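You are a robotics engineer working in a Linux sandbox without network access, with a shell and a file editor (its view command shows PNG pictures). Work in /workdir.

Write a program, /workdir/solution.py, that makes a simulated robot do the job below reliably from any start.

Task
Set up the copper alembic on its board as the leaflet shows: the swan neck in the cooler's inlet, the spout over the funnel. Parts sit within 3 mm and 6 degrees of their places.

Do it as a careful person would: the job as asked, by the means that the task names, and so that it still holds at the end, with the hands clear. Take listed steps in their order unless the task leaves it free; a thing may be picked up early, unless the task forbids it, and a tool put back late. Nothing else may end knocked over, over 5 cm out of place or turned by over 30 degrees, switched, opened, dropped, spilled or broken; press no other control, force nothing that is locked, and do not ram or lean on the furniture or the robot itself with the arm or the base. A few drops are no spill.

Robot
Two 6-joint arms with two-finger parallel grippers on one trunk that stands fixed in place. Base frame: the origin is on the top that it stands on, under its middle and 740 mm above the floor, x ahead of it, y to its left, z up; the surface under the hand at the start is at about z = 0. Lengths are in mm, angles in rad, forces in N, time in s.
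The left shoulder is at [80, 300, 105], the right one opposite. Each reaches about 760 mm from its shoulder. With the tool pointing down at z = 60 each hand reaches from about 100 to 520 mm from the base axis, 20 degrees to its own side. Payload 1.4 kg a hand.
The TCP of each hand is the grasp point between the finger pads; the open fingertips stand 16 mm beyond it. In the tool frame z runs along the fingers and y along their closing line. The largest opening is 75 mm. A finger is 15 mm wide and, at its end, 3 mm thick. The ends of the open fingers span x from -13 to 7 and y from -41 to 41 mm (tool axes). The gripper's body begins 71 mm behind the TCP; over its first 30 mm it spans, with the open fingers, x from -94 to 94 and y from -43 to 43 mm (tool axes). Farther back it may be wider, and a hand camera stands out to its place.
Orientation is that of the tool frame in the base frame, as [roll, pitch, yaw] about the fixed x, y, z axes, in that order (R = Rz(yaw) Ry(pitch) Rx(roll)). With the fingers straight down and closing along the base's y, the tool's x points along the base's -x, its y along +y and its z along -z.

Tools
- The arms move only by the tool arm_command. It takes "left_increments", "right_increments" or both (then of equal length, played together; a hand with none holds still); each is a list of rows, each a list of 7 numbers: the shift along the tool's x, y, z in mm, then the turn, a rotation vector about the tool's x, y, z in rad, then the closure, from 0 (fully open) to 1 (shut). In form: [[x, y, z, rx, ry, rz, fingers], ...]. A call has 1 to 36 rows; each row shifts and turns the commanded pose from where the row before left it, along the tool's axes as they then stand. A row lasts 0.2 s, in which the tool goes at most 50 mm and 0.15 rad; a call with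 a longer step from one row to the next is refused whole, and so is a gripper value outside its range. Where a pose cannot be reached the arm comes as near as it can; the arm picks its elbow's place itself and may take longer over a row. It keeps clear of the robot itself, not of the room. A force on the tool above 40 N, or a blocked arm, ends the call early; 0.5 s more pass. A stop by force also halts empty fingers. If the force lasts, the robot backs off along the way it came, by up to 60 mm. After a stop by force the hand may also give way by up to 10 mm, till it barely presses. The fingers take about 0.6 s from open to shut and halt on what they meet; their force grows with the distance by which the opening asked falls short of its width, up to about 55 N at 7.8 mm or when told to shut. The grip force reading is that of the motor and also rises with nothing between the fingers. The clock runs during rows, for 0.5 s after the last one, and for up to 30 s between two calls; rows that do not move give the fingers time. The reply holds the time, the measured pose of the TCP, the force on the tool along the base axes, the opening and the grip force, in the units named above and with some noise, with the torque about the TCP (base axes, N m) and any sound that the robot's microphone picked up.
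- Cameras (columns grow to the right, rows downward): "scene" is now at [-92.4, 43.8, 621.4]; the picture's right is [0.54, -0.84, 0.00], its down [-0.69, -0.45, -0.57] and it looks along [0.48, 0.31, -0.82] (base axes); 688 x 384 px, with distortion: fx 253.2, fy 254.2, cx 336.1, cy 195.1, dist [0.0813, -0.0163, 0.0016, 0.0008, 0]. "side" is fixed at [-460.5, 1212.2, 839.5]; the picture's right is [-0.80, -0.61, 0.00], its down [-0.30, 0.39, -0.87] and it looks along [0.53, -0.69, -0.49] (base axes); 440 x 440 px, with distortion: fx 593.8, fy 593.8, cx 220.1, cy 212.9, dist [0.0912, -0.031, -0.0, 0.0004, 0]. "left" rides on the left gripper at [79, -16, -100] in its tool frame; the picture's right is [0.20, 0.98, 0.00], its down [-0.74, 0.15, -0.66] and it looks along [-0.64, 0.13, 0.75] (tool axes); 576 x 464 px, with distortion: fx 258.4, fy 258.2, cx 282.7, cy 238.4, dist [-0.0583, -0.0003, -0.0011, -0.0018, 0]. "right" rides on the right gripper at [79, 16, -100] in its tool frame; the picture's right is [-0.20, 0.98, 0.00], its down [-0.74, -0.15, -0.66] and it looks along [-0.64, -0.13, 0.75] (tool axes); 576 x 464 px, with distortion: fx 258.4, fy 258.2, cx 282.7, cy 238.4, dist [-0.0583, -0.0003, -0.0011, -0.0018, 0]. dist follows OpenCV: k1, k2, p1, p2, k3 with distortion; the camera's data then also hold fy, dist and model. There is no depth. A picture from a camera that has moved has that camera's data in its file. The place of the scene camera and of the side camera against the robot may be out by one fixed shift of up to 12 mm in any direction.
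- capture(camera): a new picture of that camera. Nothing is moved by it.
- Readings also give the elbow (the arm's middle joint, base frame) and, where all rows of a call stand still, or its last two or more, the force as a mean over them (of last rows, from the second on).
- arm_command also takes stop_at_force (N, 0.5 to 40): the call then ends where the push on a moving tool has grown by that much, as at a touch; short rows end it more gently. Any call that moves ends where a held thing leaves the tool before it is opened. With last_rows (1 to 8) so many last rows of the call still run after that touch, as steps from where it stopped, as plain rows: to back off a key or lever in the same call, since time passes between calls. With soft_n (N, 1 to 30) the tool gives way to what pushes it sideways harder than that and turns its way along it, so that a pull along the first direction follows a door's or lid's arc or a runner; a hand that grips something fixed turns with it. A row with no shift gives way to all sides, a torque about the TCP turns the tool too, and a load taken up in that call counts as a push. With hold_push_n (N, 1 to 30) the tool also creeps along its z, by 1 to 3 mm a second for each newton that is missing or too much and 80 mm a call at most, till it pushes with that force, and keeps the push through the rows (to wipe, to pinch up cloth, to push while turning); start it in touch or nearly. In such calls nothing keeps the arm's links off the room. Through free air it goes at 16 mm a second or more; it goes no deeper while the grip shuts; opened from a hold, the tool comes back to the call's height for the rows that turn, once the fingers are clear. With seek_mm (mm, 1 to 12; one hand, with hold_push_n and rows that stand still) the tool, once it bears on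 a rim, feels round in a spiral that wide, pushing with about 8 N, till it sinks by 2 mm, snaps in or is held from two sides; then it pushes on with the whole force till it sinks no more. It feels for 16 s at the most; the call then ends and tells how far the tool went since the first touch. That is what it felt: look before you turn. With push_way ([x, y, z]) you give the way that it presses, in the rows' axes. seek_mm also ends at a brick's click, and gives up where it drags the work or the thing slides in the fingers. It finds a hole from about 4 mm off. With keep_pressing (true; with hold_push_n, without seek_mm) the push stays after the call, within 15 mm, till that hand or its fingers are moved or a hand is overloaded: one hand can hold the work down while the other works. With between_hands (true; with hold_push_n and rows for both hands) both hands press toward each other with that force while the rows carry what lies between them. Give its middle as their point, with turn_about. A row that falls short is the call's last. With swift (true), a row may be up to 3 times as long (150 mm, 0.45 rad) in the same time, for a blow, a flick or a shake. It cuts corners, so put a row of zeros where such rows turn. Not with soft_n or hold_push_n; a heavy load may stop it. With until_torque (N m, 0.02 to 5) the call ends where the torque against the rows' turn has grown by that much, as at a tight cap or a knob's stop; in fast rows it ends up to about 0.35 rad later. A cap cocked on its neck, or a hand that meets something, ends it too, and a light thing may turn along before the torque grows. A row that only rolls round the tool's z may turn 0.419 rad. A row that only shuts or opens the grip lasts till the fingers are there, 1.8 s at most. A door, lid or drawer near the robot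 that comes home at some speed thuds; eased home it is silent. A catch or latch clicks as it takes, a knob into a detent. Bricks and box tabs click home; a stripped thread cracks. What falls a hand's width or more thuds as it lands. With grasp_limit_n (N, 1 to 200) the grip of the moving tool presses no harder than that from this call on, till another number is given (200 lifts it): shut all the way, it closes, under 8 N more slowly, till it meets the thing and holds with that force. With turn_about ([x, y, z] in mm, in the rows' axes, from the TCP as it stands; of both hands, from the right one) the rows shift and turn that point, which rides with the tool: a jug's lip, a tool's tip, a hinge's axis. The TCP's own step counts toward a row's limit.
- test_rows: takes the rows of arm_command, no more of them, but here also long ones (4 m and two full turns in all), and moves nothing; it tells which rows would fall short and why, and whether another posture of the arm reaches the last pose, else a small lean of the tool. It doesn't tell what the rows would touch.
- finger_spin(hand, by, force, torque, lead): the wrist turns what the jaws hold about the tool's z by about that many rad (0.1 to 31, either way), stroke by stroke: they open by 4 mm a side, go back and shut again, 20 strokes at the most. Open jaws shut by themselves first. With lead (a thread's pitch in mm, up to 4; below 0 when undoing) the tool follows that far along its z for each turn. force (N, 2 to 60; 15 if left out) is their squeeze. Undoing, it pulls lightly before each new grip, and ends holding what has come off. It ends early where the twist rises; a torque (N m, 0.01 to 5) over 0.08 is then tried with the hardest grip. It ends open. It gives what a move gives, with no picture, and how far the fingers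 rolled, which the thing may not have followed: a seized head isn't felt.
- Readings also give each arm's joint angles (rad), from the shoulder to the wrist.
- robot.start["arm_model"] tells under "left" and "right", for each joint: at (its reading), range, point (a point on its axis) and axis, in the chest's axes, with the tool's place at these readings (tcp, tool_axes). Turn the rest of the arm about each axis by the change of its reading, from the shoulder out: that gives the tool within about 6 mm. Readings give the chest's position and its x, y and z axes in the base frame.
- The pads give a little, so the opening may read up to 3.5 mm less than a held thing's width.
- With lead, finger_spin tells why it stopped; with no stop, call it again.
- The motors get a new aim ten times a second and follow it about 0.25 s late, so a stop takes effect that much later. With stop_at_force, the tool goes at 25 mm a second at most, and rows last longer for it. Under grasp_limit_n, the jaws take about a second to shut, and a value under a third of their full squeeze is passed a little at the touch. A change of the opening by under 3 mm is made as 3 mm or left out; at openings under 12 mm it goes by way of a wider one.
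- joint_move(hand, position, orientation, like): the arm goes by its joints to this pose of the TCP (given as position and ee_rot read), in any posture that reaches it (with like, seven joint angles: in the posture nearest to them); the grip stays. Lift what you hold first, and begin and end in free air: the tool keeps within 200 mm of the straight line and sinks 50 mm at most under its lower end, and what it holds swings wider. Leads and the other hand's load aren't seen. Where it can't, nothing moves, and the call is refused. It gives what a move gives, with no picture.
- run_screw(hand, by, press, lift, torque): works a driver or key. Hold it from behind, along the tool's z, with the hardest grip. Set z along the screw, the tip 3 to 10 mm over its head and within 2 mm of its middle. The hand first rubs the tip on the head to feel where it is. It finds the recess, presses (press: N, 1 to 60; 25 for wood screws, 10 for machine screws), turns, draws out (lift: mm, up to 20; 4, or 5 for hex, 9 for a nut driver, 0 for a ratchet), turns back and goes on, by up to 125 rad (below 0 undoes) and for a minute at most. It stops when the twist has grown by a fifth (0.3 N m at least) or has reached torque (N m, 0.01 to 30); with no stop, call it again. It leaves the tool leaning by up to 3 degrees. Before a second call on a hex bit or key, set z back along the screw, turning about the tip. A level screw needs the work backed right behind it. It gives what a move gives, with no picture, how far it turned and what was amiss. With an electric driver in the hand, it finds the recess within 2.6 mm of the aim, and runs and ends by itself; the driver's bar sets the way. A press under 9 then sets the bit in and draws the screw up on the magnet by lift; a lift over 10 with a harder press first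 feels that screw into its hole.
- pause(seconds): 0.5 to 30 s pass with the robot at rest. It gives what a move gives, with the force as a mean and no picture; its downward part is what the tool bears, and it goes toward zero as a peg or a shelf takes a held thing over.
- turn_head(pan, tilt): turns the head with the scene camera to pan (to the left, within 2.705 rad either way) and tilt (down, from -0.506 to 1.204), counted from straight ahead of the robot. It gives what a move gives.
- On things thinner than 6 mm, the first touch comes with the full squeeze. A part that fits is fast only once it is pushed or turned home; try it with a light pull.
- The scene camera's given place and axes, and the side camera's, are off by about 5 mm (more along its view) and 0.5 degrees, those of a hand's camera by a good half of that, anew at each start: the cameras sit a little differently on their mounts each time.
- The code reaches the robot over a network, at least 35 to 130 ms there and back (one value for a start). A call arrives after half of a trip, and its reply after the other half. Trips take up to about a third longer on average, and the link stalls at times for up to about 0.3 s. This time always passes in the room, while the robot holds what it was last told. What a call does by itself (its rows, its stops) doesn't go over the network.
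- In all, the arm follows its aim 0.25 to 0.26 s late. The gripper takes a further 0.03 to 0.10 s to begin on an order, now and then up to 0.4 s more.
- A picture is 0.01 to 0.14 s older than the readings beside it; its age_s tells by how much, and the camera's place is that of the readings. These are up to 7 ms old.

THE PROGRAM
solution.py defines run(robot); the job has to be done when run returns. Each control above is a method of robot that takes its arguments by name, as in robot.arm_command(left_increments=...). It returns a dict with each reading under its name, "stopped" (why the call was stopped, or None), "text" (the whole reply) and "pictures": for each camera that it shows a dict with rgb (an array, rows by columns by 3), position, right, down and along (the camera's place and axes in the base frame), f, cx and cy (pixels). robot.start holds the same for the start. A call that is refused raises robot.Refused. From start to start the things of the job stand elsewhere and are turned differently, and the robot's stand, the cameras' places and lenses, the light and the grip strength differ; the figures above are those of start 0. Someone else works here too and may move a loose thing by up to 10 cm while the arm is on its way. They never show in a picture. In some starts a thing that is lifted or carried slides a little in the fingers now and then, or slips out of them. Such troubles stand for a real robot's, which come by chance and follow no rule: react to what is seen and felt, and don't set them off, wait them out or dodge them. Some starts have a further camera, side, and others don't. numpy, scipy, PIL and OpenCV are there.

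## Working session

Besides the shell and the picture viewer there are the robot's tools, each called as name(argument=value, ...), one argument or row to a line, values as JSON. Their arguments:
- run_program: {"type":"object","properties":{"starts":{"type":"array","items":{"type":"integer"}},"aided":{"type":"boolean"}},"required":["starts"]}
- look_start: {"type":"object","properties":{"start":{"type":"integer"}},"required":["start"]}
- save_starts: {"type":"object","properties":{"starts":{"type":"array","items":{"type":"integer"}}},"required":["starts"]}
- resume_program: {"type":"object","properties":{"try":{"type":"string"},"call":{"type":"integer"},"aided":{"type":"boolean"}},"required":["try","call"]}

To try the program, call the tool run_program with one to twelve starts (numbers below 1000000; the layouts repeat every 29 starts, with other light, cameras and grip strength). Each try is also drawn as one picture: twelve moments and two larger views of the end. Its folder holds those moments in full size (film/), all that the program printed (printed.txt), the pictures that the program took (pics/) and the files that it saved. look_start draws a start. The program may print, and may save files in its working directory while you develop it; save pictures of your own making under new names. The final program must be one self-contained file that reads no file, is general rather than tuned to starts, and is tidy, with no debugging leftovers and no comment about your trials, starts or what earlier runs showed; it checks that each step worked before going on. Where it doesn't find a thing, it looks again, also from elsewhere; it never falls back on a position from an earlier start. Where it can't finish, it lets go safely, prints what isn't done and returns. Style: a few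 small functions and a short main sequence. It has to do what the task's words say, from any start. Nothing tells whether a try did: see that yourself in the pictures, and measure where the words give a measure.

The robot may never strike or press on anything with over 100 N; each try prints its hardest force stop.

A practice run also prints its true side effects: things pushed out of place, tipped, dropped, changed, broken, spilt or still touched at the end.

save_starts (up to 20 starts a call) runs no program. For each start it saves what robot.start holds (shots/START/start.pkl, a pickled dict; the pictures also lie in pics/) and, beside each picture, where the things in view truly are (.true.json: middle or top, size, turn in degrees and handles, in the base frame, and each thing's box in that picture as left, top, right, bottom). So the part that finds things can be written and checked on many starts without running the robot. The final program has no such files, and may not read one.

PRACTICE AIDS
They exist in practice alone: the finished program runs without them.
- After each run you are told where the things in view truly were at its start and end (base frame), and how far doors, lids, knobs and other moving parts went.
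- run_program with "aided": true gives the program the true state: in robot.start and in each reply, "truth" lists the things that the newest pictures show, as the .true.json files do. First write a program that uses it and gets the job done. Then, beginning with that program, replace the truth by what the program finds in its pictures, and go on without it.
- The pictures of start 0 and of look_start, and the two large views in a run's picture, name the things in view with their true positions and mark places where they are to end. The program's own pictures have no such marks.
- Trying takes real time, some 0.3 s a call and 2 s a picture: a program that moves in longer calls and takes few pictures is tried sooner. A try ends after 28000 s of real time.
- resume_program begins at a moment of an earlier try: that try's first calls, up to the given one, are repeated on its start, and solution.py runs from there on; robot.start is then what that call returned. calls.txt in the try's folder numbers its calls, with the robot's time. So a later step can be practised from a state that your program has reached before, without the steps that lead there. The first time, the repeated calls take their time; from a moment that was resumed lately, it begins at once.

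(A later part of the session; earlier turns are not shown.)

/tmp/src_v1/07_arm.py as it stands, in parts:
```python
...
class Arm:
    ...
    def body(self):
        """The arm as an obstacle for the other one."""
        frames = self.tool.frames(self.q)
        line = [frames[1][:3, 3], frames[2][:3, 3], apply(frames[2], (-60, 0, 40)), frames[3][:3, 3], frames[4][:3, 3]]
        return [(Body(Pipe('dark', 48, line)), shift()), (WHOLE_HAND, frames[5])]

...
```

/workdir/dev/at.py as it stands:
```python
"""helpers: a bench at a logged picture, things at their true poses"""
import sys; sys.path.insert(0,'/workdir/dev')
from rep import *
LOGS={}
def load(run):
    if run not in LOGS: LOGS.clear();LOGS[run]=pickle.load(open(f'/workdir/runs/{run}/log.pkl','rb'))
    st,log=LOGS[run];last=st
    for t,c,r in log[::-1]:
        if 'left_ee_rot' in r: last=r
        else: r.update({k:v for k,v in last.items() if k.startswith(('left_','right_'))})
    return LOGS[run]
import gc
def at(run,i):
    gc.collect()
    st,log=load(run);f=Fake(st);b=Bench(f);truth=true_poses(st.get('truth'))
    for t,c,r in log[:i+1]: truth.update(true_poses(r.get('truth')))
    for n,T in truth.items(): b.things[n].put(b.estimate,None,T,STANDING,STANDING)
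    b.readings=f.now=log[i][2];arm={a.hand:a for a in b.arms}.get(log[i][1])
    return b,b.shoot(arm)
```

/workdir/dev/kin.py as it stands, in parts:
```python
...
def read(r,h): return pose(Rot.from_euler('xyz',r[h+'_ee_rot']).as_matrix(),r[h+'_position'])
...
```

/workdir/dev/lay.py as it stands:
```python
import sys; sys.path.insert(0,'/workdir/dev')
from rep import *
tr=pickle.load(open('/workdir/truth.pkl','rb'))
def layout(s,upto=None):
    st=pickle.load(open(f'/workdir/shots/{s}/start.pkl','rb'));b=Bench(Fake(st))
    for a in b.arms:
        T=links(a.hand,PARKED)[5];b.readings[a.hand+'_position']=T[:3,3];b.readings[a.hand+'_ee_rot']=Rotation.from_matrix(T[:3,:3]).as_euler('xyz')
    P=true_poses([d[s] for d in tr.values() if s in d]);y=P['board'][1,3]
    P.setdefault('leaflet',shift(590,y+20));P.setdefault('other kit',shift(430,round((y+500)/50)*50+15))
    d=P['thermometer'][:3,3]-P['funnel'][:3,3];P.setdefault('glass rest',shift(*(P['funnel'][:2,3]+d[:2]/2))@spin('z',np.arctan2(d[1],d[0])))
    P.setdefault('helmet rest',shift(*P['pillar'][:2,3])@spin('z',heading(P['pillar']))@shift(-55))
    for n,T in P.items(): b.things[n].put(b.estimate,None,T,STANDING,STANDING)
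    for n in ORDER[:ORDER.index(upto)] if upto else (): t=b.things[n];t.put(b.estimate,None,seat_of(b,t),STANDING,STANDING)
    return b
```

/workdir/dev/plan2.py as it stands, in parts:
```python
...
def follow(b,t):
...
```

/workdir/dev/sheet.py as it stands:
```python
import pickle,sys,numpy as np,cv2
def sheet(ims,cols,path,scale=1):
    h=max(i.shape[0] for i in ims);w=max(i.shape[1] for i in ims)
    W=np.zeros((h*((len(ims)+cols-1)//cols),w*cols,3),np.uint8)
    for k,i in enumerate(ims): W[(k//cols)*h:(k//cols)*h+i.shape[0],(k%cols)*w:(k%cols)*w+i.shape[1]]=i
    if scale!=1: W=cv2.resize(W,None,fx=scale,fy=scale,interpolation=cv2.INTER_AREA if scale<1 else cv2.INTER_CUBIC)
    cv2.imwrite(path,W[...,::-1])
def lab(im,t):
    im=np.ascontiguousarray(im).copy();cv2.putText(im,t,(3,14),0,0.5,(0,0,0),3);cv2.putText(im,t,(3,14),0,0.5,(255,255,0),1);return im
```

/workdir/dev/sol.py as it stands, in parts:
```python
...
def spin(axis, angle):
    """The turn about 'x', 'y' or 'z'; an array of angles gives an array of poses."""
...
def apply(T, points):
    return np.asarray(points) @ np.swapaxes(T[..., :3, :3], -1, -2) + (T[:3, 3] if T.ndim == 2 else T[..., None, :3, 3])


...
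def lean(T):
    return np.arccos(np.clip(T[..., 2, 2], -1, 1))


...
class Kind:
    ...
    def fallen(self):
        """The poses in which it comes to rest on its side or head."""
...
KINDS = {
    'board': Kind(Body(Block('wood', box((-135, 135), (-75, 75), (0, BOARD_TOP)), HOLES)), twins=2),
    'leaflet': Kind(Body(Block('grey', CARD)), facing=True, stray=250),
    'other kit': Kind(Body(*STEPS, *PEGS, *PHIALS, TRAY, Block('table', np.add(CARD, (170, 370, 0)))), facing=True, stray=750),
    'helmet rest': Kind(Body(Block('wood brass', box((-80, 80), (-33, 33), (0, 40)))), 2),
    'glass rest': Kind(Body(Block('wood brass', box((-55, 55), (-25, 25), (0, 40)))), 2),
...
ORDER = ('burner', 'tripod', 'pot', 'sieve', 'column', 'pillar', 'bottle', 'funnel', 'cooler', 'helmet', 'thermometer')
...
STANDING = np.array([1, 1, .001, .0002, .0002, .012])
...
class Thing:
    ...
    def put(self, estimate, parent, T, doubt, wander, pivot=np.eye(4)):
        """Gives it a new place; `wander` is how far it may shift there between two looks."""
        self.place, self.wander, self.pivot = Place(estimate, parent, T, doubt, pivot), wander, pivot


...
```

run_program(
  starts=[255,256,257,258,259],
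  aided=true,
)

```text
start 255: the program ran to its end; ended at 1178 s after 704 calls; force stops 0; side effects: none; picture: runs/044_start255/film.png
truly, at the start (base frame, mm): still board middle [333.0, 196.0, 12.0], turned -94.0 degrees; spirit burner middle [527.0, 569.0, 26.0], turned -99.0 degrees; burner tripod middle [315.0, 443.0, 40.0], turned -60.0 degrees; copper pot middle [102.0, 472.0, 46.0], turned -73.0 degrees; herb sieve middle [248.0, 573.0, 21.0], turned 111.0 degrees; herb column middle [354.0, 562.0, 31.0], turned -173.0 degrees; cooler pillar middle [402.0, -112.0, 84.0], turned -94.0 degrees; receiver bottle middle [183.0, 114.0, 30.0], turned 162.0 degrees; small funnel middle [180.0, 0.0, 42.0], turned -129.0 degrees; coil cooler middle [288.0, -216.0, 50.0], turned -28.0 degrees; swan neck helmet middle [496.0, -211.0, 30.0], turned -14.0 degrees; still thermometer middle [143.0, -47.0, 58.0], turned -129.0 degrees; leaflet middle [559.0, 254.0, 133.0], turned -91.0 degrees; helmet rest middle [406.0, -57.0, 20.0], turned -94.0 degrees; glass rest middle [161.0, -23.0, 20.0], turned -129.0 degrees; stepped side middle [430.0, 715.0, 92.0], turned 180.0 degrees
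truly, at the end (base frame, mm): still board middle [333.0, 196.0, 12.0], turned -94.0 degrees; spirit burner middle [358.0, 263.0, 41.0], turned -144.0 degrees; burner tripod middle [357.0, 264.0, 51.0], turned -94.0 degrees; copper pot middle [358.0, 264.0, 129.0], turned 175.0 degrees; herb sieve middle [358.0, 263.0, 180.0], turned 46.0 degrees; herb column middle [358.0, 264.0, 197.0], turned 140.0 degrees; cooler pillar middle [348.0, 120.0, 67.0], turned -66.0 degrees; receiver bottle middle [290.0, 124.0, 45.0], turned 155.0 degrees; small funnel middle [290.0, 124.0, 77.0], turned -93.0 degrees; coil cooler middle [331.0, 121.0, 163.0], turned -94.0 degrees; swan neck helmet middle [354.0, 203.0, 240.0], turned -94.0 degrees; still thermometer middle [359.0, 263.0, 298.0], turned -42.0 degrees
The alembic is set up.
calls 704 pics 185 1256s cpu 384 344 MB

start 256: the program ran to its end; ended at 1491 s after 854 calls; force stops 0; side effects: none; picture: runs/044_start256/film.png
truly, at the start (base frame, mm): still board middle [279.0, -319.0, 12.0], turned 9.0 degrees; spirit burner middle [86.0, -117.0, 26.0], turned -63.0 degrees; burner tripod middle [265.0, -128.0, 40.0], turned -58.0 degrees; copper pot middle [261.0, 96.0, 46.0], turned -120.0 degrees; herb sieve middle [458.0, -1.0, 21.0], turned -176.0 degrees; herb column middle [435.0, -102.0, 31.0], turned -56.0 degrees; cooler pillar middle [404.0, -684.0, 84.0], turned -88.0 degrees; receiver bottle middle [250.0, -472.0, 30.0], turned -97.0 degrees; small funnel middle [155.0, -506.0, 42.0], turned -107.0 degrees; coil cooler middle [168.0, -675.0, 50.0], turned 141.0 degrees; swan neck helmet middle [407.0, -603.0, 30.0], turned -180.0 degrees; still thermometer middle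 [138.0, -564.0, 58.0], turned -107.0 degrees; essence phial middle [369.0, 275.0, 38.0], turned -90.0 degrees; essence phial middle [369.0, 335.0, 38.0], turned -90.0 degrees; essence phial middle [369.0, 215.0, 38.0], turned -90.0 degrees; essence phial middle [307.0, 275.0, 38.0], turned -90.0 degrees
truly, at the end (base frame, mm): still board middle [279.0, -319.0, 12.0], turned 9.0 degrees; spirit burner middle [207.0, -311.0, 41.0], turned -104.0 degrees; burner tripod middle [207.0, -310.0, 51.0], turned -111.0 degrees; copper pot middle [207.0, -311.0, 129.0], turned 169.0 degrees; herb sieve middle [207.0, -311.0, 180.0], turned 153.0 degrees; herb column middle [206.0, -311.0, 197.0], turned -86.0 degrees; cooler pillar middle [350.0, -287.0, 67.0], turned -98.0 degrees; receiver bottle middle [359.0, -343.0, 45.0], turned -108.0 degrees; small funnel middle [359.0, -343.0, 77.0], turned -101.0 degrees; coil cooler middle [353.0, -303.0, 163.0], turned 10.0 degrees; swan neck helmet middle [266.0, -302.0, 240.0], turned 9.0 degrees; still thermometer middle [206.0, -311.0, 298.0], turned -31.0 degrees; essence phial middle [369.0, 275.0, 38.0], turned -90.0 degrees; essence phial middle [307.0, 275.0, 38.0], turned -90.0 degrees; stepped side middle [430.0, 215.0, 92.0], turned 180.0 degrees; essence phial middle [369.0, 215.0, 38.0], turned -90.0 degrees
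   [683 put helmet] stopped in row 10 (right hand): the held thing left the tool; the commanded pose is now the measured one
helmet: stopped in row 10 (right hand): the held thing left the tool; the commanded pose is now the measured one
The alembic is set up.
calls 854 pics 215 1490s cpu 514 394 MB

start 257: the program ran to its end; ended at 1135 s after 681 calls; force stops 0; side effects: none; picture: runs/044_start257/film.png
truly, at the start (base frame, mm): still board middle [356.0, -393.0, 12.0], turned -83.0 degrees; spirit burner middle [193.0, -418.0, 26.0], turned 174.0 degrees; burner tripod middle [71.0, -134.0, 40.0], turned 21.0 degrees; copper pot middle [245.0, -22.0, 46.0], turned -88.0 degrees; herb sieve middle [451.0, -106.0, 21.0], turned 156.0 degrees; herb column middle [334.0, -181.0, 31.0], turned -115.0 degrees; cooler pillar middle [439.0, -704.0, 84.0], turned -91.0 degrees; receiver bottle middle [186.0, -226.0, 30.0], turned -83.0 degrees; small funnel middle [317.0, -612.0, 42.0], turned -64.0 degrees; coil cooler middle [84.0, -627.0, 50.0], turned -80.0 degrees; swan neck helmet middle [464.0, -659.0, 52.0], turned -66.0 degrees; still thermometer middle [344.0, -665.0, 58.0], turned -64.0 degrees; essence phial middle [369.0, 295.0, 38.0], turned -90.0 degrees; essence phial middle [369.0, 235.0, 38.0], turned -90.0 degrees; essence phial middle [307.0, 295.0, 38.0], turned -90.0 degrees; essence phial middle [307.0, 235.0, 38.0], turned -90.0 degrees
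truly, at the end (base frame, mm): still board middle [356.0, -393.0, 12.0], turned -83.0 degrees; spirit burner middle [367.0, -320.0, 41.0], turned -149.0 degrees; burner tripod middle [366.0, -321.0, 51.0], turned -82.0 degrees; copper pot middle [366.0, -321.0, 129.0], turned -151.0 degrees; herb sieve middle [367.0, -320.0, 180.0], turned 144.0 degrees; herb column middle [367.0, -321.0, 197.0], turned -136.0 degrees; cooler pillar middle [385.0, -465.0, 67.0], turned -63.0 degrees; receiver bottle middle [329.0, -472.0, 45.0], turned 25.0 degrees; small funnel middle [328.0, -472.0, 77.0], turned -43.0 degrees; coil cooler middle [368.0, -466.0, 163.0], turned -85.0 degrees; swan neck helmet middle [374.0, -380.0, 240.0], turned -83.0 degrees; still thermometer middle [366.0, -321.0, 298.0], turned -13.0 degrees; essence phial middle [307.0, 295.0, 38.0], turned -90.0 degrees; essence phial middle [369.0, 295.0, 38.0], turned -90.0 degrees; essence phial middle [307.0, 235.0, 38.0], turned -90.0 degrees; essence phial middle [369.0, 235.0, 38.0], turned -90.0 degrees
The alembic is set up.
calls 681 pics 164 1198s cpu 360 329 MB

start 258: the program ran to its end; ended at 1304 s after 800 calls; force stops 0; side effects: none; picture: runs/044_start258/film.png
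truly, at the start (base frame, mm): still board middle [339.0, -20.0, 12.0], turned -93.0 degrees; spirit burner middle [196.0, -100.0, 26.0], turned -97.0 degrees; burner tripod middle [293.0, 252.0, 40.0], turned 106.0 degrees; copper pot middle [220.0, 403.0, 46.0], turned 152.0 degrees; herb sieve middle [159.0, 169.0, 21.0], turned -119.0 degrees; herb column middle [426.0, 353.0, 31.0], turned -146.0 degrees; cooler pillar middle [408.0, -319.0, 84.0], turned -90.0 degrees; receiver bottle middle [141.0, -32.0, 30.0], turned -77.0 degrees; small funnel middle [284.0, -207.0, 42.0], turned -80.0 degrees; coil cooler middle [273.0, -364.0, 50.0], turned 101.0 degrees; swan neck helmet middle [593.0, -299.0, 30.0], turned -3.0 degrees; still thermometer middle [295.0, -266.0, 58.0], turned -80.0 degrees; helmet rest middle [408.0, -264.0, 20.0], turned -90.0 degrees; glass rest middle [289.0, -236.0, 20.0], turned -80.0 degrees; stepped side middle [430.0, 515.0, 92.0], turned 180.0 degrees; stepped side middle [495.0, 515.0, 92.0], turned 180.0 degrees
truly, at the end (base frame, mm): still board middle [339.0, -20.0, 12.0], turned -93.0 degrees; spirit burner middle [362.0, 48.0, 41.0], turned -100.0 degrees; burner tripod middle [363.0, 49.0, 51.0], turned 27.0 degrees; copper pot middle [363.0, 49.0, 129.0], turned 50.0 degrees; herb sieve middle [362.0, 49.0, 180.0], turned -152.0 degrees; herb column middle [362.0, 48.0, 197.0], turned 101.0 degrees; cooler pillar middle [356.0, -96.0, 67.0], turned -53.0 degrees; receiver bottle middle [298.0, -94.0, 45.0], turned -130.0 degrees; small funnel middle [299.0, -93.0, 77.0], turned -62.0 degrees; coil cooler middle [340.0, -96.0, 163.0], turned -93.0 degrees; swan neck helmet middle [359.0, -12.0, 240.0], turned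 -92.0 degrees; still thermometer middle [361.0, 48.0, 298.0], turned -55.0 degrees; glass rest middle [289.0, -236.0, 20.0], turned -80.0 degrees; helmet rest middle [408.0, -264.0, 20.0], turned -90.0 degrees; stepped side middle [430.0, 515.0, 92.0], turned 180.0 degrees
The alembic is set up.
calls 800 pics 180 1336s cpu 417 346 MB

start 259: the program ran to its end; ended at 2110 s after 471 calls; force stops 0; side effects: none; picture: runs/044_start259/film.png
truly, at the start (base frame, mm): still board middle [292.0, 189.0, 12.0], turned -40.0 degrees; spirit burner middle [124.0, 391.0, 26.0], turned -110.0 degrees; burner tripod middle [343.0, 420.0, 40.0], turned -165.0 degrees; copper pot middle [50.0, 547.0, 46.0], turned 99.0 degrees; herb sieve middle [164.0, 638.0, 21.0], turned -59.0 degrees; herb column middle [528.0, 549.0, 31.0], turned 109.0 degrees; cooler pillar middle [377.0, -163.0, 84.0], turned -88.0 degrees; receiver bottle middle [69.0, -133.0, 30.0], turned 143.0 degrees; small funnel middle [230.0, -7.0, 42.0], turned -95.0 degrees; coil cooler middle [284.0, -168.0, 50.0], turned -179.0 degrees; swan neck helmet middle [540.0, -145.0, 30.0], turned -75.0 degrees; still thermometer middle [225.0, -66.0, 58.0], turned -95.0 degrees; leaflet middle [558.0, 203.0, 133.0], turned -90.0 degrees; helmet rest middle [375.0, -108.0, 20.0], turned -88.0 degrees; glass rest middle [228.0, -37.0, 20.0], turned -95.0 degrees; stepped side middle [430.0, 715.0, 92.0], turned 180.0 degrees
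truly, at the end (base frame, mm): still board middle [292.0, 189.0, 12.0], turned -40.0 degrees; spirit burner middle [141.0, 321.0, 19.0], turned -97.0 degrees; burner tripod middle [343.0, 420.0, 40.0], turned -165.0 degrees; copper pot middle [50.0, 547.0, 46.0], turned 99.0 degrees; herb sieve middle [164.0, 638.0, 21.0], turned -59.0 degrees; herb column middle [528.0, 549.0, 31.0], turned 109.0 degrees; cooler pillar middle [377.0, -163.0, 84.0], turned -88.0 degrees; receiver bottle middle [69.0, -133.0, 30.0], turned 143.0 degrees; small funnel middle [230.0, -7.0, 42.0], turned -95.0 degrees; coil cooler middle [284.0, -168.0, 50.0], turned -179.0 degrees; swan neck helmet middle [540.0, -145.0, 30.0], turned -75.0 degrees; still thermometer middle [225.0, -66.0, 58.0], turned -95.0 degrees; leaflet middle [558.0, 203.0, 133.0], turned -90.0 degrees
burner: the burner is not seen
   [74 put burner] stopped in row 7 (left hand): the held thing left the tool; the commanded pose is now the measured one
burner: stopped in row 7 (left hand): the held thing left the tool; the commanded pose is now the measured one
burner: the burner is not seen
burner: the burner is not seen
burner: the burner is not seen
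burner: the burner is not seen
burner: the burner is not seen
burner: the burner is not seen
burner: the burner is not seen
burner: the burner is not seen
burner: the burner is not seen
burner: the burner needs another grasp
burner: the burner is not seen
burner: no grasp brings the burner to its place
Stopped: the burner could not be seated. Not in place: burner, tripod, pot, sieve, column, pillar, bottle, funnel, cooler, helmet, thermometer
calls 471 pics 173 2230s cpu 1247 516 MB
```

```bash
cd /workdir; cut -c1-120 runs/044_start259/trace.txt | sed -n '34,130p'; cat dev/tru.py; python dev/tru.py 044_start259 burner 0:200 | awk 'NR==1||$0!=p{print}{p=$0}' | cut -c1-150 | awk '{k=$0; sub(/^[^\[]*/,"",k); if(k!=q)print; q=k}' | head -30
```

```text
   guess 127 [229.5 -10.5  20.9  84.5] on glass rest
-- seek thermometer call 32 pic 12
   guess 89 [222.3 -71.6   8.5 -95.6] on glass rest
-- seek burner call 32 pic 12
   guess 50 [124.4 386.3   0.    0. ] on None
   guess 66 [124.4 386.4   0.    0.1] on None
-- take burner call 37 pic 14
   plan left merit 0.35 tilt 35 Grip(y=0, z=28, width=50, opening=70, merit=1.0, roll=0.0) False
      weak burner 140 0.08 slip 1 pic 16
      weak burner 138 0.07 slip 5 pic 16
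-- recover the burner is not seen call 44 pic 16
-- seek burner call 52 pic 19
   guess 28 [161.4 323.3   0.   -0. ] on None
   guess 54 [160.4 325.    0.   -0. ] on None
-- take burner call 57 pic 21
   plan left merit 0.38 tilt 28 Grip(y=0, z=28, width=50, opening=70, merit=1.0, roll=0.0) False
-- put burner call 73 pic 26
   plan merit 0.73 False
-- recover stopped in row 7 (left hand): the held thing left the tool; the commanded pose is now the measured one call 7
-- seek burner call 82 pic 29
   guess -1 [710.  530.4  23.  109.1] on None
   guess 1 [132.8 310.8  26.6   4. ] on None
   guess 4 [145.2 320.5   0.   -0.1] on None
   guess 5 [147.4 321.1   0.   -0. ] on None
   guess 10 [143.5 301.   21.6  60.2] on None
   guess 13 [154.3 311.4  31.8  87.9] on None
   guess 9 [137.7 309.6  24.3  26.9] on None
-- recover the burner is not seen call 100 pic 35
-- seek burner call 106 pic 38
   guess 5 [707.6 544.4  41.8   6.3] on None
   guess 4 [686.6 472.2  22.2 -87.3] on None
   guess 1 [621.6 343.4   0.   -0.2] on None
   guess 1 [616.7 333.9   0.   -0.6] on None
   guess 14 [ 163.5  320.    24.4 -120.5] on None
   guess 8 [152.8 299.6  26.9  77.1] on None
   guess 5 [146.6 298.4  26.8  59.1] on None
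-- recover the burner is not seen call 125 pic 44
-- seek burner call 131 pic 47
   guess 3 [720.1 535.6  24.2 110.4] on None
   guess 3 [613.  403.2  33.2 -56.4] on None
   guess 5 [613.2 403.1  33.3 -56.5] on None
   guess -2 [600.7 406.7  33.4 -54.3] on None
   guess 3 [148.5 312.1   0.   -0. ] on None
   guess 3 [155.3 311.8  32.1  88.2] on None
   guess 16 [137.7 303.9  24.   29.1] on None
      weak burner 89 0.37 slip 1 pic 53
      weak burner 86 0.28 slip 1 pic 53
      weak burner 28 0.40 slip 1 pic 53
      weak burner 66 0.23 slip 1 pic 53
-- seek pot call 166 pic 60
   guess 101 [ 48.9 542.7   0.   -0.1] on None
-- seek tripod call 166 pic 60
   guess 202 [ 342.2  415.     0.  -170.1] on None
-- seek helmet rest call 166 pic 60
   guess 98 [ 370.9 -114.3    0.    92.1] on None
-- seek pillar call 166 pic 60
   guess 107 [ 373.3 -167.9   26.2  -88.1] on helmet rest
-- seek helmet call 166 pic 60
   guess 154 [522.7 -95.5  -4.2 -75. ] on None
-- seek glass rest call 166 pic 60
   guess 74 [224.1 -40.9   0.   84.5] on None
-- seek cooler call 166 pic 60
   guess 62 [ 281.3 -190.3    0.  -177.8] on None
-- seek column call 166 pic 60
   guess 120 [528.  542.4   0.    0.3] on None
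-- seek sieve call 166 pic 60
   guess 67 [164.2 633.4   0.   -0. ] on None
-- seek bottle call 166 pic 60
   guess 65 [  65.7 -137.7    0.    -0. ] on None
-- seek funnel call 166 pic 60
   guess 97 [226.5 -10.9  20.7  84.4] on glass rest
-- seek thermometer call 166 pic 60
   guess 74 [221.4 -71.2   8.4 -95.6] on glass rest
-- seek burner call 166 pic 60
   guess -0 [628.9  19.3  39.6 -55.9] on None
   guess 39 [457.9 173.4  51.2   0.5] on None
   guess 9 [457.  138.5  44.9  -8.3] on None
   guess 20 [451.  175.9  56.   -3.7] on None
   guess 12 [467.2 132.9  43.4 -11.5] on None
   guess 14 [451.2 177.3  55.4  -3.9] on None
      weak burner 109 0.39 slip 1 pic 65
      weak burner 113 0.35 slip 1 pic 65
      weak burner 40 0.40 slip 1 pic 66
-- take burner call 183 pic 66
   plan left merit 0.15 tilt 110 Grip(y=0, z=14, width=50, opening=70, merit=1.0, roll=0.0) True
      weak burner 34 0.34 slip 1 pic 67
-- recover the burner is not seen call 187 pic 67
-- seek burner call 194 pic 70
   guess 23 [448.4 169.   52.2  -1.3] on None
   guess 34 [452.2 177.6  53.    0.5] on None
   guess 34 [450.7 177.6  53.1   0.7] on None
      weak burner 127 0.38 slip 1 pic 72
      weak burner 44 0.41 slip 1 pic 72
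-- take burner call 202 pic 73
   plan right merit 0.15 tilt 130 Grip(y=0, z=14, width=50, opening=70, merit=1.0, roll=0.0) True
      weak burner 145 0.25 slip 1 pic 75
      weak burner 148 0.28 slip 5 pic 75
"""python dev/tru.py RUN name a:b -> the truth of a thing at each picture"""
import sys; sys.path.insert(0,'/workdir/dev')
from at import *
st,log=load(sys.argv[1]);a,b=map(int,sys.argv[3].split(':'));last=None
for i,(tag,c,r) in list(enumerate(log))[a:b]:
    for t in r.get('truth') or ():
        if sys.argv[2] in t['name']:
            s=(t['centre'],t['yaw'],t['tilt'])
            if s!=last: print(i+1,tag,c,*s,'widths',r['left_width'],r['right_width'])
            last=s;break
1 survey scene [124.0, 391.0, 26.0] -110.0 0 widths 75.0 75.0
15 take burner scene [161.0, 329.0, 26.0] -111.0 0 widths 70.0 75.0
26 take burner left [162.0, 330.0, 44.0] -111.0 0 widths 48.4 75.0
27 recover stopped in row 7 (left hand): the held thing left the tool; the commanded pose is now the measured one scene [141.0, 321.0, 19.0] -97.0 131
```

View /workdir/runs/044_start259/film.png

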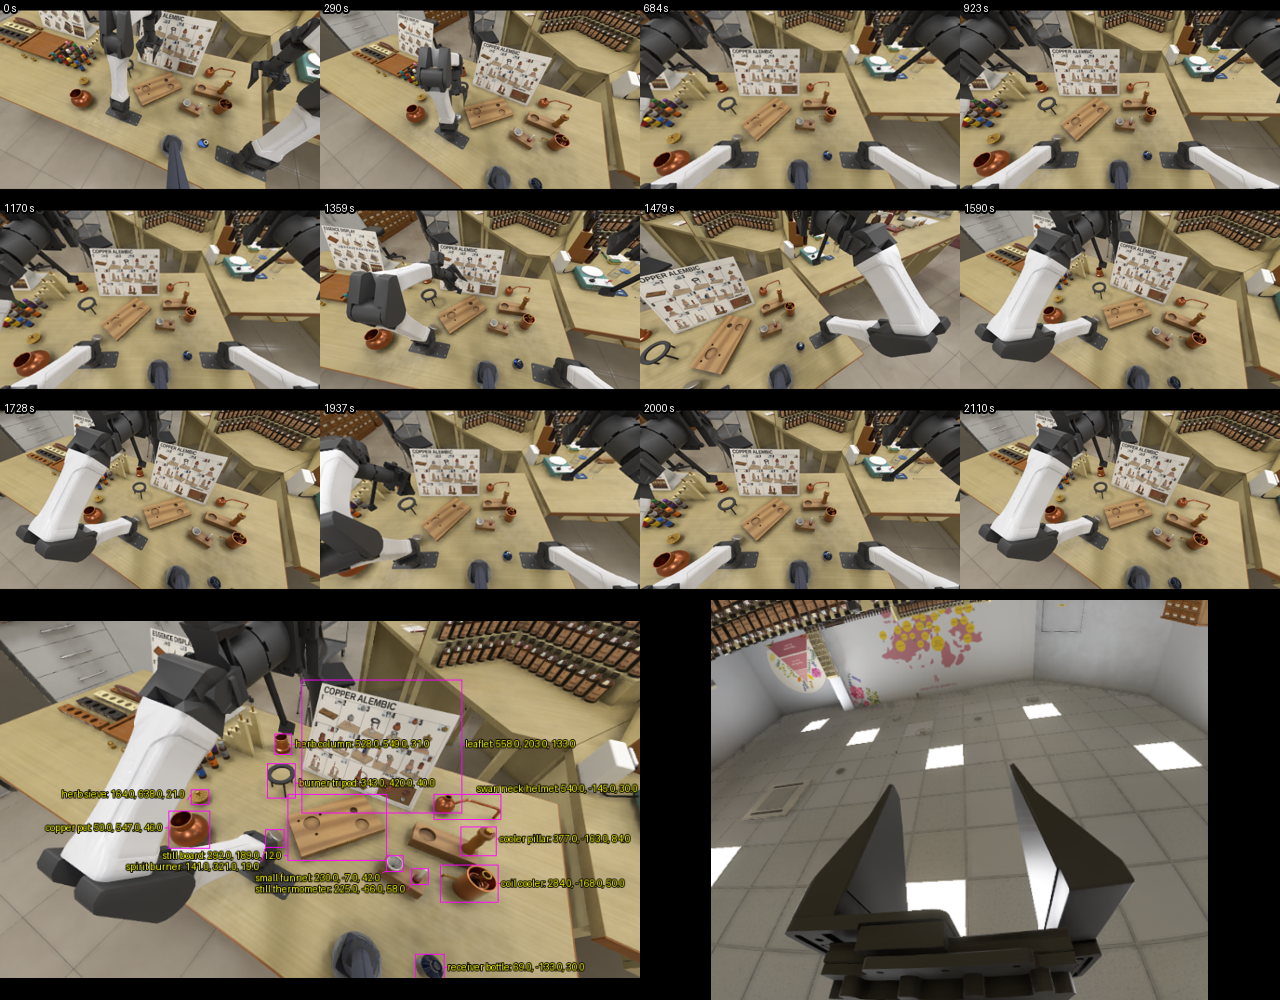

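```bash
cd /workdir; export OMP_NUM_THREADS=1 OPENBLAS_NUM_THREADS=1; ulimit -v 1900000; cat dev/pics.py; cat dev/at.py; timeout 100 python dev/pics.py 044_start259 "" 4 0.7 24:36
```

```text
"""python dev/pics.py RUN tagprefix [cols] [scale] [first:last]: contact sheet of logged pictures"""
import sys,pickle; sys.path.insert(0,'/workdir/dev')
from sheet import *
st,log=pickle.load(open(f'/workdir/runs/{sys.argv[1]}/log.pkl','rb'))
ims=[lab(r['pictures'][c]['rgb'][::-1,::-1] if c in('left','right') else r['pictures'][c]['rgb'],f'{i} {t} {c}') for i,(t,c,r) in enumerate(log) if any(t.startswith(p) for p in sys.argv[2].split(','))]
if len(sys.argv)>5: ims=ims[slice(*[int(x) if x else None for x in sys.argv[5].split(':')])]
sheet(ims,int(sys.argv[3]) if len(sys.argv)>3 else 4,'/tmp/a.png',float(sys.argv[4]) if len(sys.argv)>4 else .7)
"""helpers: a bench at a logged picture, things at their true poses"""
import sys; sys.path.insert(0,'/workdir/dev')
from rep import *
LOGS={}
def load(run):
    if run not in LOGS: LOGS.clear();LOGS[run]=pickle.load(open(f'/workdir/runs/{run}/log.pkl','rb'))
    st,log=LOGS[run];last=st
    for t,c,r in log[::-1]:
        if 'left_ee_rot' in r: last=r
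        else: r.update({k:v for k,v in last.items() if k.startswith(('left_','right_'))})
    return LOGS[run]
import gc
def at(run,i):
    gc.collect()
    st,log=load(run);f=Fake(st);b=Bench(f);truth=true_poses(st.get('truth'))
    for t,c,r in log[:i+1]: truth.update(true_poses(r.get('truth')))
    for n,T in truth.items(): b.things[n].put(b.estimate,None,T,STANDING,STANDING)
    b.readings=f.now=log[i][2];arm={a.hand:a for a in b.arms}.get(log[i][1])
    return b,b.shoot(arm)
```

View /tmp/a.png

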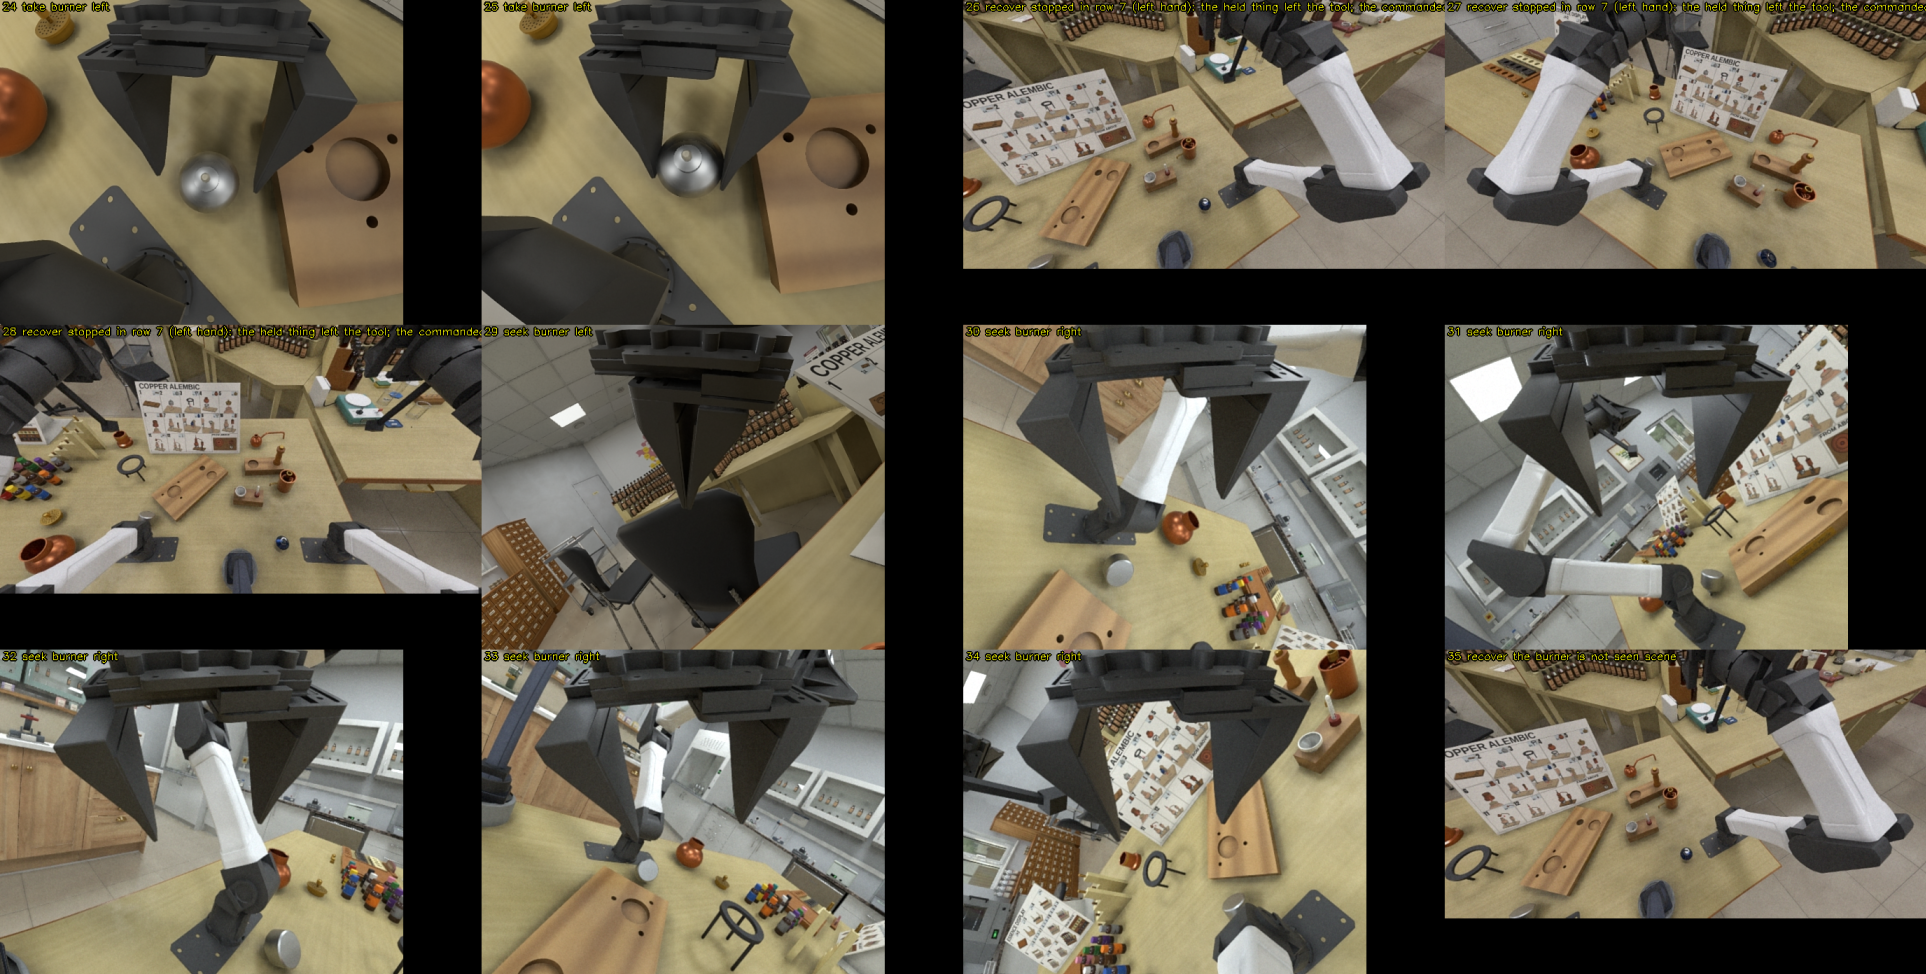

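```bash
cd /workdir; export OMP_NUM_THREADS=1 OPENBLAS_NUM_THREADS=1; ulimit -v 1900000; timeout 200 python - <<'EOF'
import sys; sys.path.insert(0,'dev')
from sol import *
for n in ORDER:
    k=KINDS[n]; print(n,[(round(np.degrees(lean(T))),round(float(apply(T,k.body.middle)[2]),1)) for T in k.fallen])
EOF
timeout 100 python - <<'EOF'
import pickle
st,log=pickle.load(open('/workdir/runs/044_start259/log.pkl','rb'))
for t in log[30][2]['truth']:
    if 'burner' in t['name']: print(t)
EOF
for r in runs/03[0-9]_* runs/04*; do [ -f $r/printed.txt ] && grep -H "left the tool" $r/printed.txt | grep -v '   \[' | cut -c1-60; done
```

```text
burner [(90, 24.9), (134, 19.2)]
tripod [(72, 34.6), (180, 38.5)]
pot [(114, 44.3), (180, 45.9)]
sieve [(74, 27.7), (134, 18.5), (180, 21.0)]
column [(98, 30.1), (180, 31.1)]
pillar [(90, 16.0), (180, 58.0)]
bottle [(90, 19.8), (180, 29.9)]
funnel [(68, 11.9), (180, 22.1)]
cooler [(90, 22.5), (90, 22.5), (180, 50.1)]
helmet [(104, 18.8), (104, 18.8), (120, 19.9), (120, 19.9), (172, 31.6), (172, 31.6), (174, 32.4)]
thermometer [(94, 8.5)]
{'name': 'spirit burner', 'centre': [141.0, 321.0, 19.0], 'size': [50.0, 50.0, 52.0], 'yaw': -97.0, 'tilt': 131, 'foot_top_z': [-23.0, 61.0]}
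{'name': 'burner tripod', 'centre': [343.0, 420.0, 40.0], 'size': [94.0, 94.0, 80.0], 'yaw': -165.0, 'tilt': 0, 'foot_top_z': [0.0, 80.0]}
runs/031_start165/printed.txt:burner: stopped in row 8 (left
runs/031_start165/printed.txt:column: stopped in row 4 (left
runs/032_start175/printed.txt:tripod: stopped in row 6 (left
runs/033_start175/printed.txt:tripod: stopped in row 6 (left
runs/034_start201/printed.txt:burner: stopped in row 5 (left
runs/034_start227/printed.txt:helmet: stopped in row 9 (righ
runs/035_start207/printed.txt:helmet: stopped in row 23 (rig
runs/036_start212/printed.txt:burner: stopped in row 5 (left
runs/036_start212/printed.txt:tripod: stopped in row 6 (left
runs/037_start212/printed.txt:burner: stopped in row 5 (left
runs/037_start212/printed.txt:tripod: stopped in row 6 (left
runs/038_start219/printed.txt:burner: stopped in row 2 (righ
runs/038_start220/printed.txt:pot: stopped in row 8 (left ha
runs/044_start256/printed.txt:helmet: stopped in row 10 (rig
runs/044_start259/printed.txt:burner: stopped in row 7 (left
```

```bash
cd /workdir; export OMP_NUM_THREADS=1 OPENBLAS_NUM_THREADS=1; ulimit -v 1900000; cat dev/plan2.py; for r in 031_start165 034_start201 036_start212 038_start219; do echo == $r; timeout 100 python dev/tru.py $r spirit 0:60 | cut -c1-30,100-200 | head -8;  grep -A12 'recover stopped' runs/$r/trace.txt | grep -E 'guess|plan' | head -5 | cut -c1-110; done
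```

```text
"""offline: follows the planner from stage to stage"""
import sys; sys.path.insert(0,'/workdir/dev')
from lay import *
def tilt(g): return round(np.degrees(np.arccos(-g[2,2])))
def follow(b,t):
    out=[];t0=time.time()
    def grab(p): p.arm.load=t;p.arm.grip=p.grip;t.put(b.estimate,p.arm.tool,inv(p.grasp),HELD,SLIDING);out.append('%s(z%g t%d m%.2f)'%(p.arm.hand[0],p.grip.z,tilt(p.grasp),p.merit))
    try:
        for k in range(5):
            spots=[]
            if not b.holder(t): p=plan_carry(b,t);grab(p);spots=[] if p.spot is None or p.then else [p.spot]
            p=plan_carry(b,t,spots);p.arm.load=None
            if p.then: out.append('air%.2f'%p.merit);grab(p.then)
            elif p.spot is not None: out.append('spot%.2f'%p.merit);t.put(b.estimate,None,p.spot@spin('z',p.turn),STANDING,STANDING)
            else: out.append('SEAT%.2f'%p.merit);break
    except Trouble as e: out.append('!!FAIL')
    for a in b.arms: a.load=None
    return ' '.join(out)+' %.0fs'%(time.time()-t0)
if sys.argv[1]=='fallen':
    R=np.random.default_rng(int(sys.argv[2]))
    for n in sys.argv[3:] or ORDER:
        for st in KINDS[n].fallen:
            s=int(R.integers(29));b=layout(s,n);t=b.things[n];A,B=b.pose(t)[:2,3],seat_of(b,t)[:2,3]
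            for _ in range(200):
                T=shift(*(A+(B-A)*R.uniform()+R.normal(size=2)*50))@spin('z',R.uniform(0,6.3))@st
                if gaps(apply(T,t.body.skin)[None],np.zeros(1),b.bodies(t)+TRUNK,-99)[0]>8: break
            t.put(b.estimate,None,T,STANDING,STANDING);print(n,round(np.degrees(lean(st))),'L',s,T[:2,3].round(),follow(b,t),flush=True)
else:
    for s in map(int,sys.argv[1].split(',')):
        for n in sys.argv[2:] or ORDER: b=layout(s,n);print(s,n,follow(b,b.things[n]),flush=True)
== 031_start165
1 survey scene [134.0, 426.0, 
17 take burner left [134.0, 42
18 recover stopped in row 8 (le measured one scene [233.0, 458.0, 26.0] 165.0 0 widths 0.0 74.9
28 take burner left [230.0, 45
29 put burner left [337.0, 263
31 put burner left [339.0, 264
33 put burner left [339.0, 263
35 put burner left [339.0, 261
   guess 17 [226.5 459.    0.   -0. ] on None
   guess 38 [225.3 460.5   0.    0.1] on None
   guess 58 [225.4 460.9   0.    0.4] on None
   plan left merit 0.57 tilt 28 Grip(y=0, z=28, width=50, opening=70, merit=1.0, roll=0.0) False
   plan merit 0.67 False
== 034_start201
1 survey scene [124.0, 391.0, 
26 take burner left [124.0, 39
27 recover stopped in row 5 (le measured one scene [130.0, 401.0, 26.0] -108.0 0 widths 0.0 75.0
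49 take burner left [130.0, 40
50 put burner left [251.0, 248
51 put burner left [252.0, 249
52 put burner left [252.0, 249
53 put burner left [252.0, 249
   guess 1 [701.2 534.   42.    4. ] on None
   guess -9 [693.2 443.5  25.8 -48.7] on None
   guess -10 [694.3 410.6   0.   -1. ] on None
   guess -5 [591.2 368.6  21.3  60.4] on None
   guess -5 [603.1 401.2   0.    0. ] on None
== 036_start212
1 survey scene [201.0, 341.0, 
17 take burner left [202.0, 34
18 recover stopped in row 5 (le measured one scene [246.0, 319.0, 26.0] -82.0 0 widths 0.0 75.0
27 take burner left [246.0, 31
28 put burner left [333.0, 127
30 put burner left [328.0, 125
32 put burner left [328.0, 126
34 put burner left [329.0, 125
   guess 41 [242.1 320.9   0.    0.2] on None
   guess 64 [241.5 321.3   0.    0. ] on None
   plan left merit 0.57 tilt 7 Grip(y=0, z=28, width=50, opening=70, merit=1.0, roll=0.0) False
   plan merit 0.65 False
   guess 70 [422.5 466.6  93.2   4.9] on None
== 038_start219
1 survey scene [587.0, 55.0, 2
19 take burner right [585.0, 5
20 put burner right [371.0, -2
22 put burner right [369.0, -2
24 recover stopped in row 2 (rhe measured one scene [368.0, -222.0, 41.0] 3.0 0 widths 75.1 0.0
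33 take burner right [367.0, -
34 put burner right [370.0, -2
35 put burner right [369.0, -2
   guess 35 [ 360.9 -222.9   23.    -0.3] on None
   guess 54 [ 366.  -225.8   14.8  -97.9] on board
   plan right merit 0.47 tilt 28 Grip(y=0, z=28, width=50, opening=70, merit=1.0, roll=0.0) False
   plan merit 0.68 False
```

```bash
cd /workdir; export OMP_NUM_THREADS=1 OPENBLAS_NUM_THREADS=1; ulimit -v 1900000; cat dev/lay.py; cat > /tmp/p.py <<'EOF'
import sys; sys.argv=['x','0','burner']; sys.path.insert(0,'/workdir/dev')
exec(open('/workdir/dev/plan2.py').read().split("if sys.argv[1]=='fallen'")[0])
for h in range(0,360,45):
    b=layout(27,'burner');t=b.things['burner'];st=t.kind.fallen[1];T=spin('z',np.radians(h))@st;T[:2,3]+=(141,321)-apply(T,t.body.middle)[:2]
    t.put(b.estimate,None,T,STANDING,STANDING);print(h,T[:3,2].round(2),follow(b,t),flush=True)
EOF
timeout 500 python /tmp/p.py; tail -12 runs/044_start259/trace.txt | cut -c1-120
```

```text
import sys; sys.path.insert(0,'/workdir/dev')
from rep import *
tr=pickle.load(open('/workdir/truth.pkl','rb'))
def layout(s,upto=None):
    st=pickle.load(open(f'/workdir/shots/{s}/start.pkl','rb'));b=Bench(Fake(st))
    for a in b.arms:
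        T=links(a.hand,PARKED)[5];b.readings[a.hand+'_position']=T[:3,3];b.readings[a.hand+'_ee_rot']=Rotation.from_matrix(T[:3,:3]).as_euler('xyz')
    P=true_poses([d[s] for d in tr.values() if s in d]);y=P['board'][1,3]
    P.setdefault('leaflet',shift(590,y+20));P.setdefault('other kit',shift(430,round((y+500)/50)*50+15))
    d=P['thermometer'][:3,3]-P['funnel'][:3,3];P.setdefault('glass rest',shift(*(P['funnel'][:2,3]+d[:2]/2))@spin('z',np.arctan2(d[1],d[0])))
    P.setdefault('helmet rest',shift(*P['pillar'][:2,3])@spin('z',heading(P['pillar']))@shift(-55))
    for n,T in P.items(): b.things[n].put(b.estimate,None,T,STANDING,STANDING)
    for n in ORDER[:ORDER.index(upto)] if upto else (): t=b.things[n];t.put(b.estimate,None,seat_of(b,t),STANDING,STANDING)
    return b
0 [ 0.73  0.   -0.69] !!FAIL 6s
45 [ 0.51  0.51 -0.69] !!FAIL 7s
90 [ 0.    0.73 -0.69] !!FAIL 8s
135 [-0.51  0.51 -0.69] !!FAIL 7s
180 [-0.73  0.   -0.69] l(z14 t160 m0.12) air0.25 r(z28 t52 m0.00) SEAT0.62 69s
225 [-0.51 -0.51 -0.69] !!FAIL 6s
270 [-0.   -0.73 -0.69] !!FAIL 6s
315 [ 0.51 -0.51 -0.69] !!FAIL 6s
-- seek burner call 451 pic 166
   guess 2 [707.8 547.8  25.3 106.5] on None
   guess -1 [130.7 309.5  25.6  11.7] on None
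   guess 16 [ 163.5  314.    23.  -128.8] on None
   guess 22 [ 163.6  315.1   21.9 -129.8] on None
   guess 6 [161.9 306.1  41.3  65.1] on None
   guess 5 [134.6 329.9   0.    0. ] on None
   guess 20 [ 161.3  318.6   22.4 -124.7] on None
      weak burner 94 0.34 slip 1 pic 172
      weak burner 74 0.27 slip 1 pic 172
      weak burner 108 0.27 slip 1 pic 172
-- recover no grasp brings the burner to its place call 471 pic 173
```

```bash
cd /workdir; export OMP_NUM_THREADS=1 OPENBLAS_NUM_THREADS=1; ulimit -v 1900000; for r in 034_start227 035_start207 044_start256; do echo == $r; grep -B8 -A1 'recover stopped' runs/$r/trace.txt | cut -c1-130; timeout 100 python dev/tru.py $r 'neck helmet' 0:300 | sed 's/stopped in.*measured one//' | head -8 | cut -c1-130; done
```

```text
== 034_start227
   release side 0.37 height 0.35 force [1.5, 0.3, -1.6]
      weak cooler 343 0.65 slip 3 pic 149
      weak cooler 125 0.62 slip 3 pic 149
   DONE cooler est [ 0.3 -0.3  0.  -0.6 -0.8] true [ 74.3  20.2 113. ] 1236s unknowns 332
-- take helmet call 547 pic 150
   plan right merit 0.27 tilt 35 Grip(y=0, z=70, width=21, opening=44, merit=1.0, roll=0.0) True
-- put helmet call 565 pic 155
   plan merit 0.35 True
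-- recover stopped in row 9 (right hand): the held thing left the tool; the commanded pose is now the measured one call 568 pic 15
-- seek helmet call 576 pic 158
1 survey scene [407.0, -603.0, 30.0] -180.0 6 widths 75.0 75.0
155 take helmet right [406.0, -602.0, 57.0] -180.0 6 widths 75.0 20.4
156 recover  scene [376.0, 22.0, 31.0] -6.0 6 widths 75.0 0.0
164 take helmet right [374.0, 19.0, 50.0] -5.0 5 widths 75.0 19.8
165 put helmet right [270.0, -301.0, 292.0] 10.0 2 widths 75.0 19.8
167 put helmet right [266.0, -301.0, 258.0] 10.0 0 widths 75.0 19.8
169 put helmet right [266.0, -301.0, 242.0] 9.0 0 widths 75.0 19.8
171 put helmet right [266.0, -300.0, 240.0] 10.0 0 widths 75.0 35.8
== 035_start207
   release side 0.05 height 0.84 force [-0.4, -0.6, -1.6]
      weak cooler 328 0.51 slip 3 pic 163
      weak cooler 90 0.49 slip 3 pic 163
   DONE cooler est [-0.1 -0.6 -0.2 -1.1  0.3] true [ 75.9  20.8 113. ] 1046s unknowns 314
-- take helmet call 621 pic 164
   plan right merit 0.43 tilt 28 Grip(y=0, z=70, width=21, opening=44, merit=1.0, roll=0.0) True
-- put helmet call 635 pic 169
   plan merit 0.44 True
-- recover stopped in row 23 (right hand): the held thing left the tool; the commanded pose is now the measured one call 637 pic 1
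-- seek helmet call 645 pic 172
1 survey scene [367.0, -660.0, 30.0] -144.0 6 widths 75.0 75.0
169 take helmet right [364.0, -658.0, 51.0] -144.0 7 widths 75.0 20.0
170 recover  scene [317.0, 115.0, 20.0] 25.0 120 widths 75.0 0.0
178 take helmet left [312.0, 119.0, 39.0] 25.0 118 widths 56.2 0.0
179 handover helmet left [329.0, 85.0, 301.0] 78.0 101 widths 56.2 0.0
187 take helmet right [330.0, 87.0, 298.0] 79.0 101 widths 72.2 20.2
188 put helmet right [371.0, -242.0, 294.0] 89.0 1 widths 72.2 20.2
190 put helmet right [370.0, -245.0, 258.0] 90.0 0 widths 72.2 20.2
== 044_start256
   side 7.59 height 0.63 1
   side 1.38 height 17.79 1
   side 0.68 height 1.50 1
   release side 1.01 height 1.34 force [-0.7, 0.0, -1.3]
-- take helmet call 664 pic 170
   plan right merit 0.42 tilt 46 Grip(y=0, z=70, width=21, opening=44, merit=1.0, roll=0.0) False
-- put helmet call 682 pic 175
   plan merit 0.60 False
-- recover stopped in row 10 (right hand): the held thing left the tool; the commanded pose is now the measured one call 683 pic 1
-- seek helmet call 691 pic 178
1 survey scene [407.0, -603.0, 30.0] -180.0 6 widths 75.0 75.0
163 take helmet right [405.0, -600.0, 51.0] -180.0 7 widths 75.0 20.5
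164 put helmet right [205.0, 49.0, 74.0] 145.0 4 widths 75.0 20.5
165 put helmet right [207.0, 48.0, 47.0] 148.0 4 widths 75.0 20.2
166 put helmet right [205.0, 48.0, 32.0] 149.0 6 widths 75.0 20.2
167 put helmet right [208.0, 50.0, 49.0] 145.0 6 widths 75.0 20.2
168 put helmet right [208.0, 49.0, 33.0] 145.0 5 widths 75.0 20.2
169 put helmet right [206.0, 51.0, 31.0] 145.0 6 widths 75.0 36.2
```

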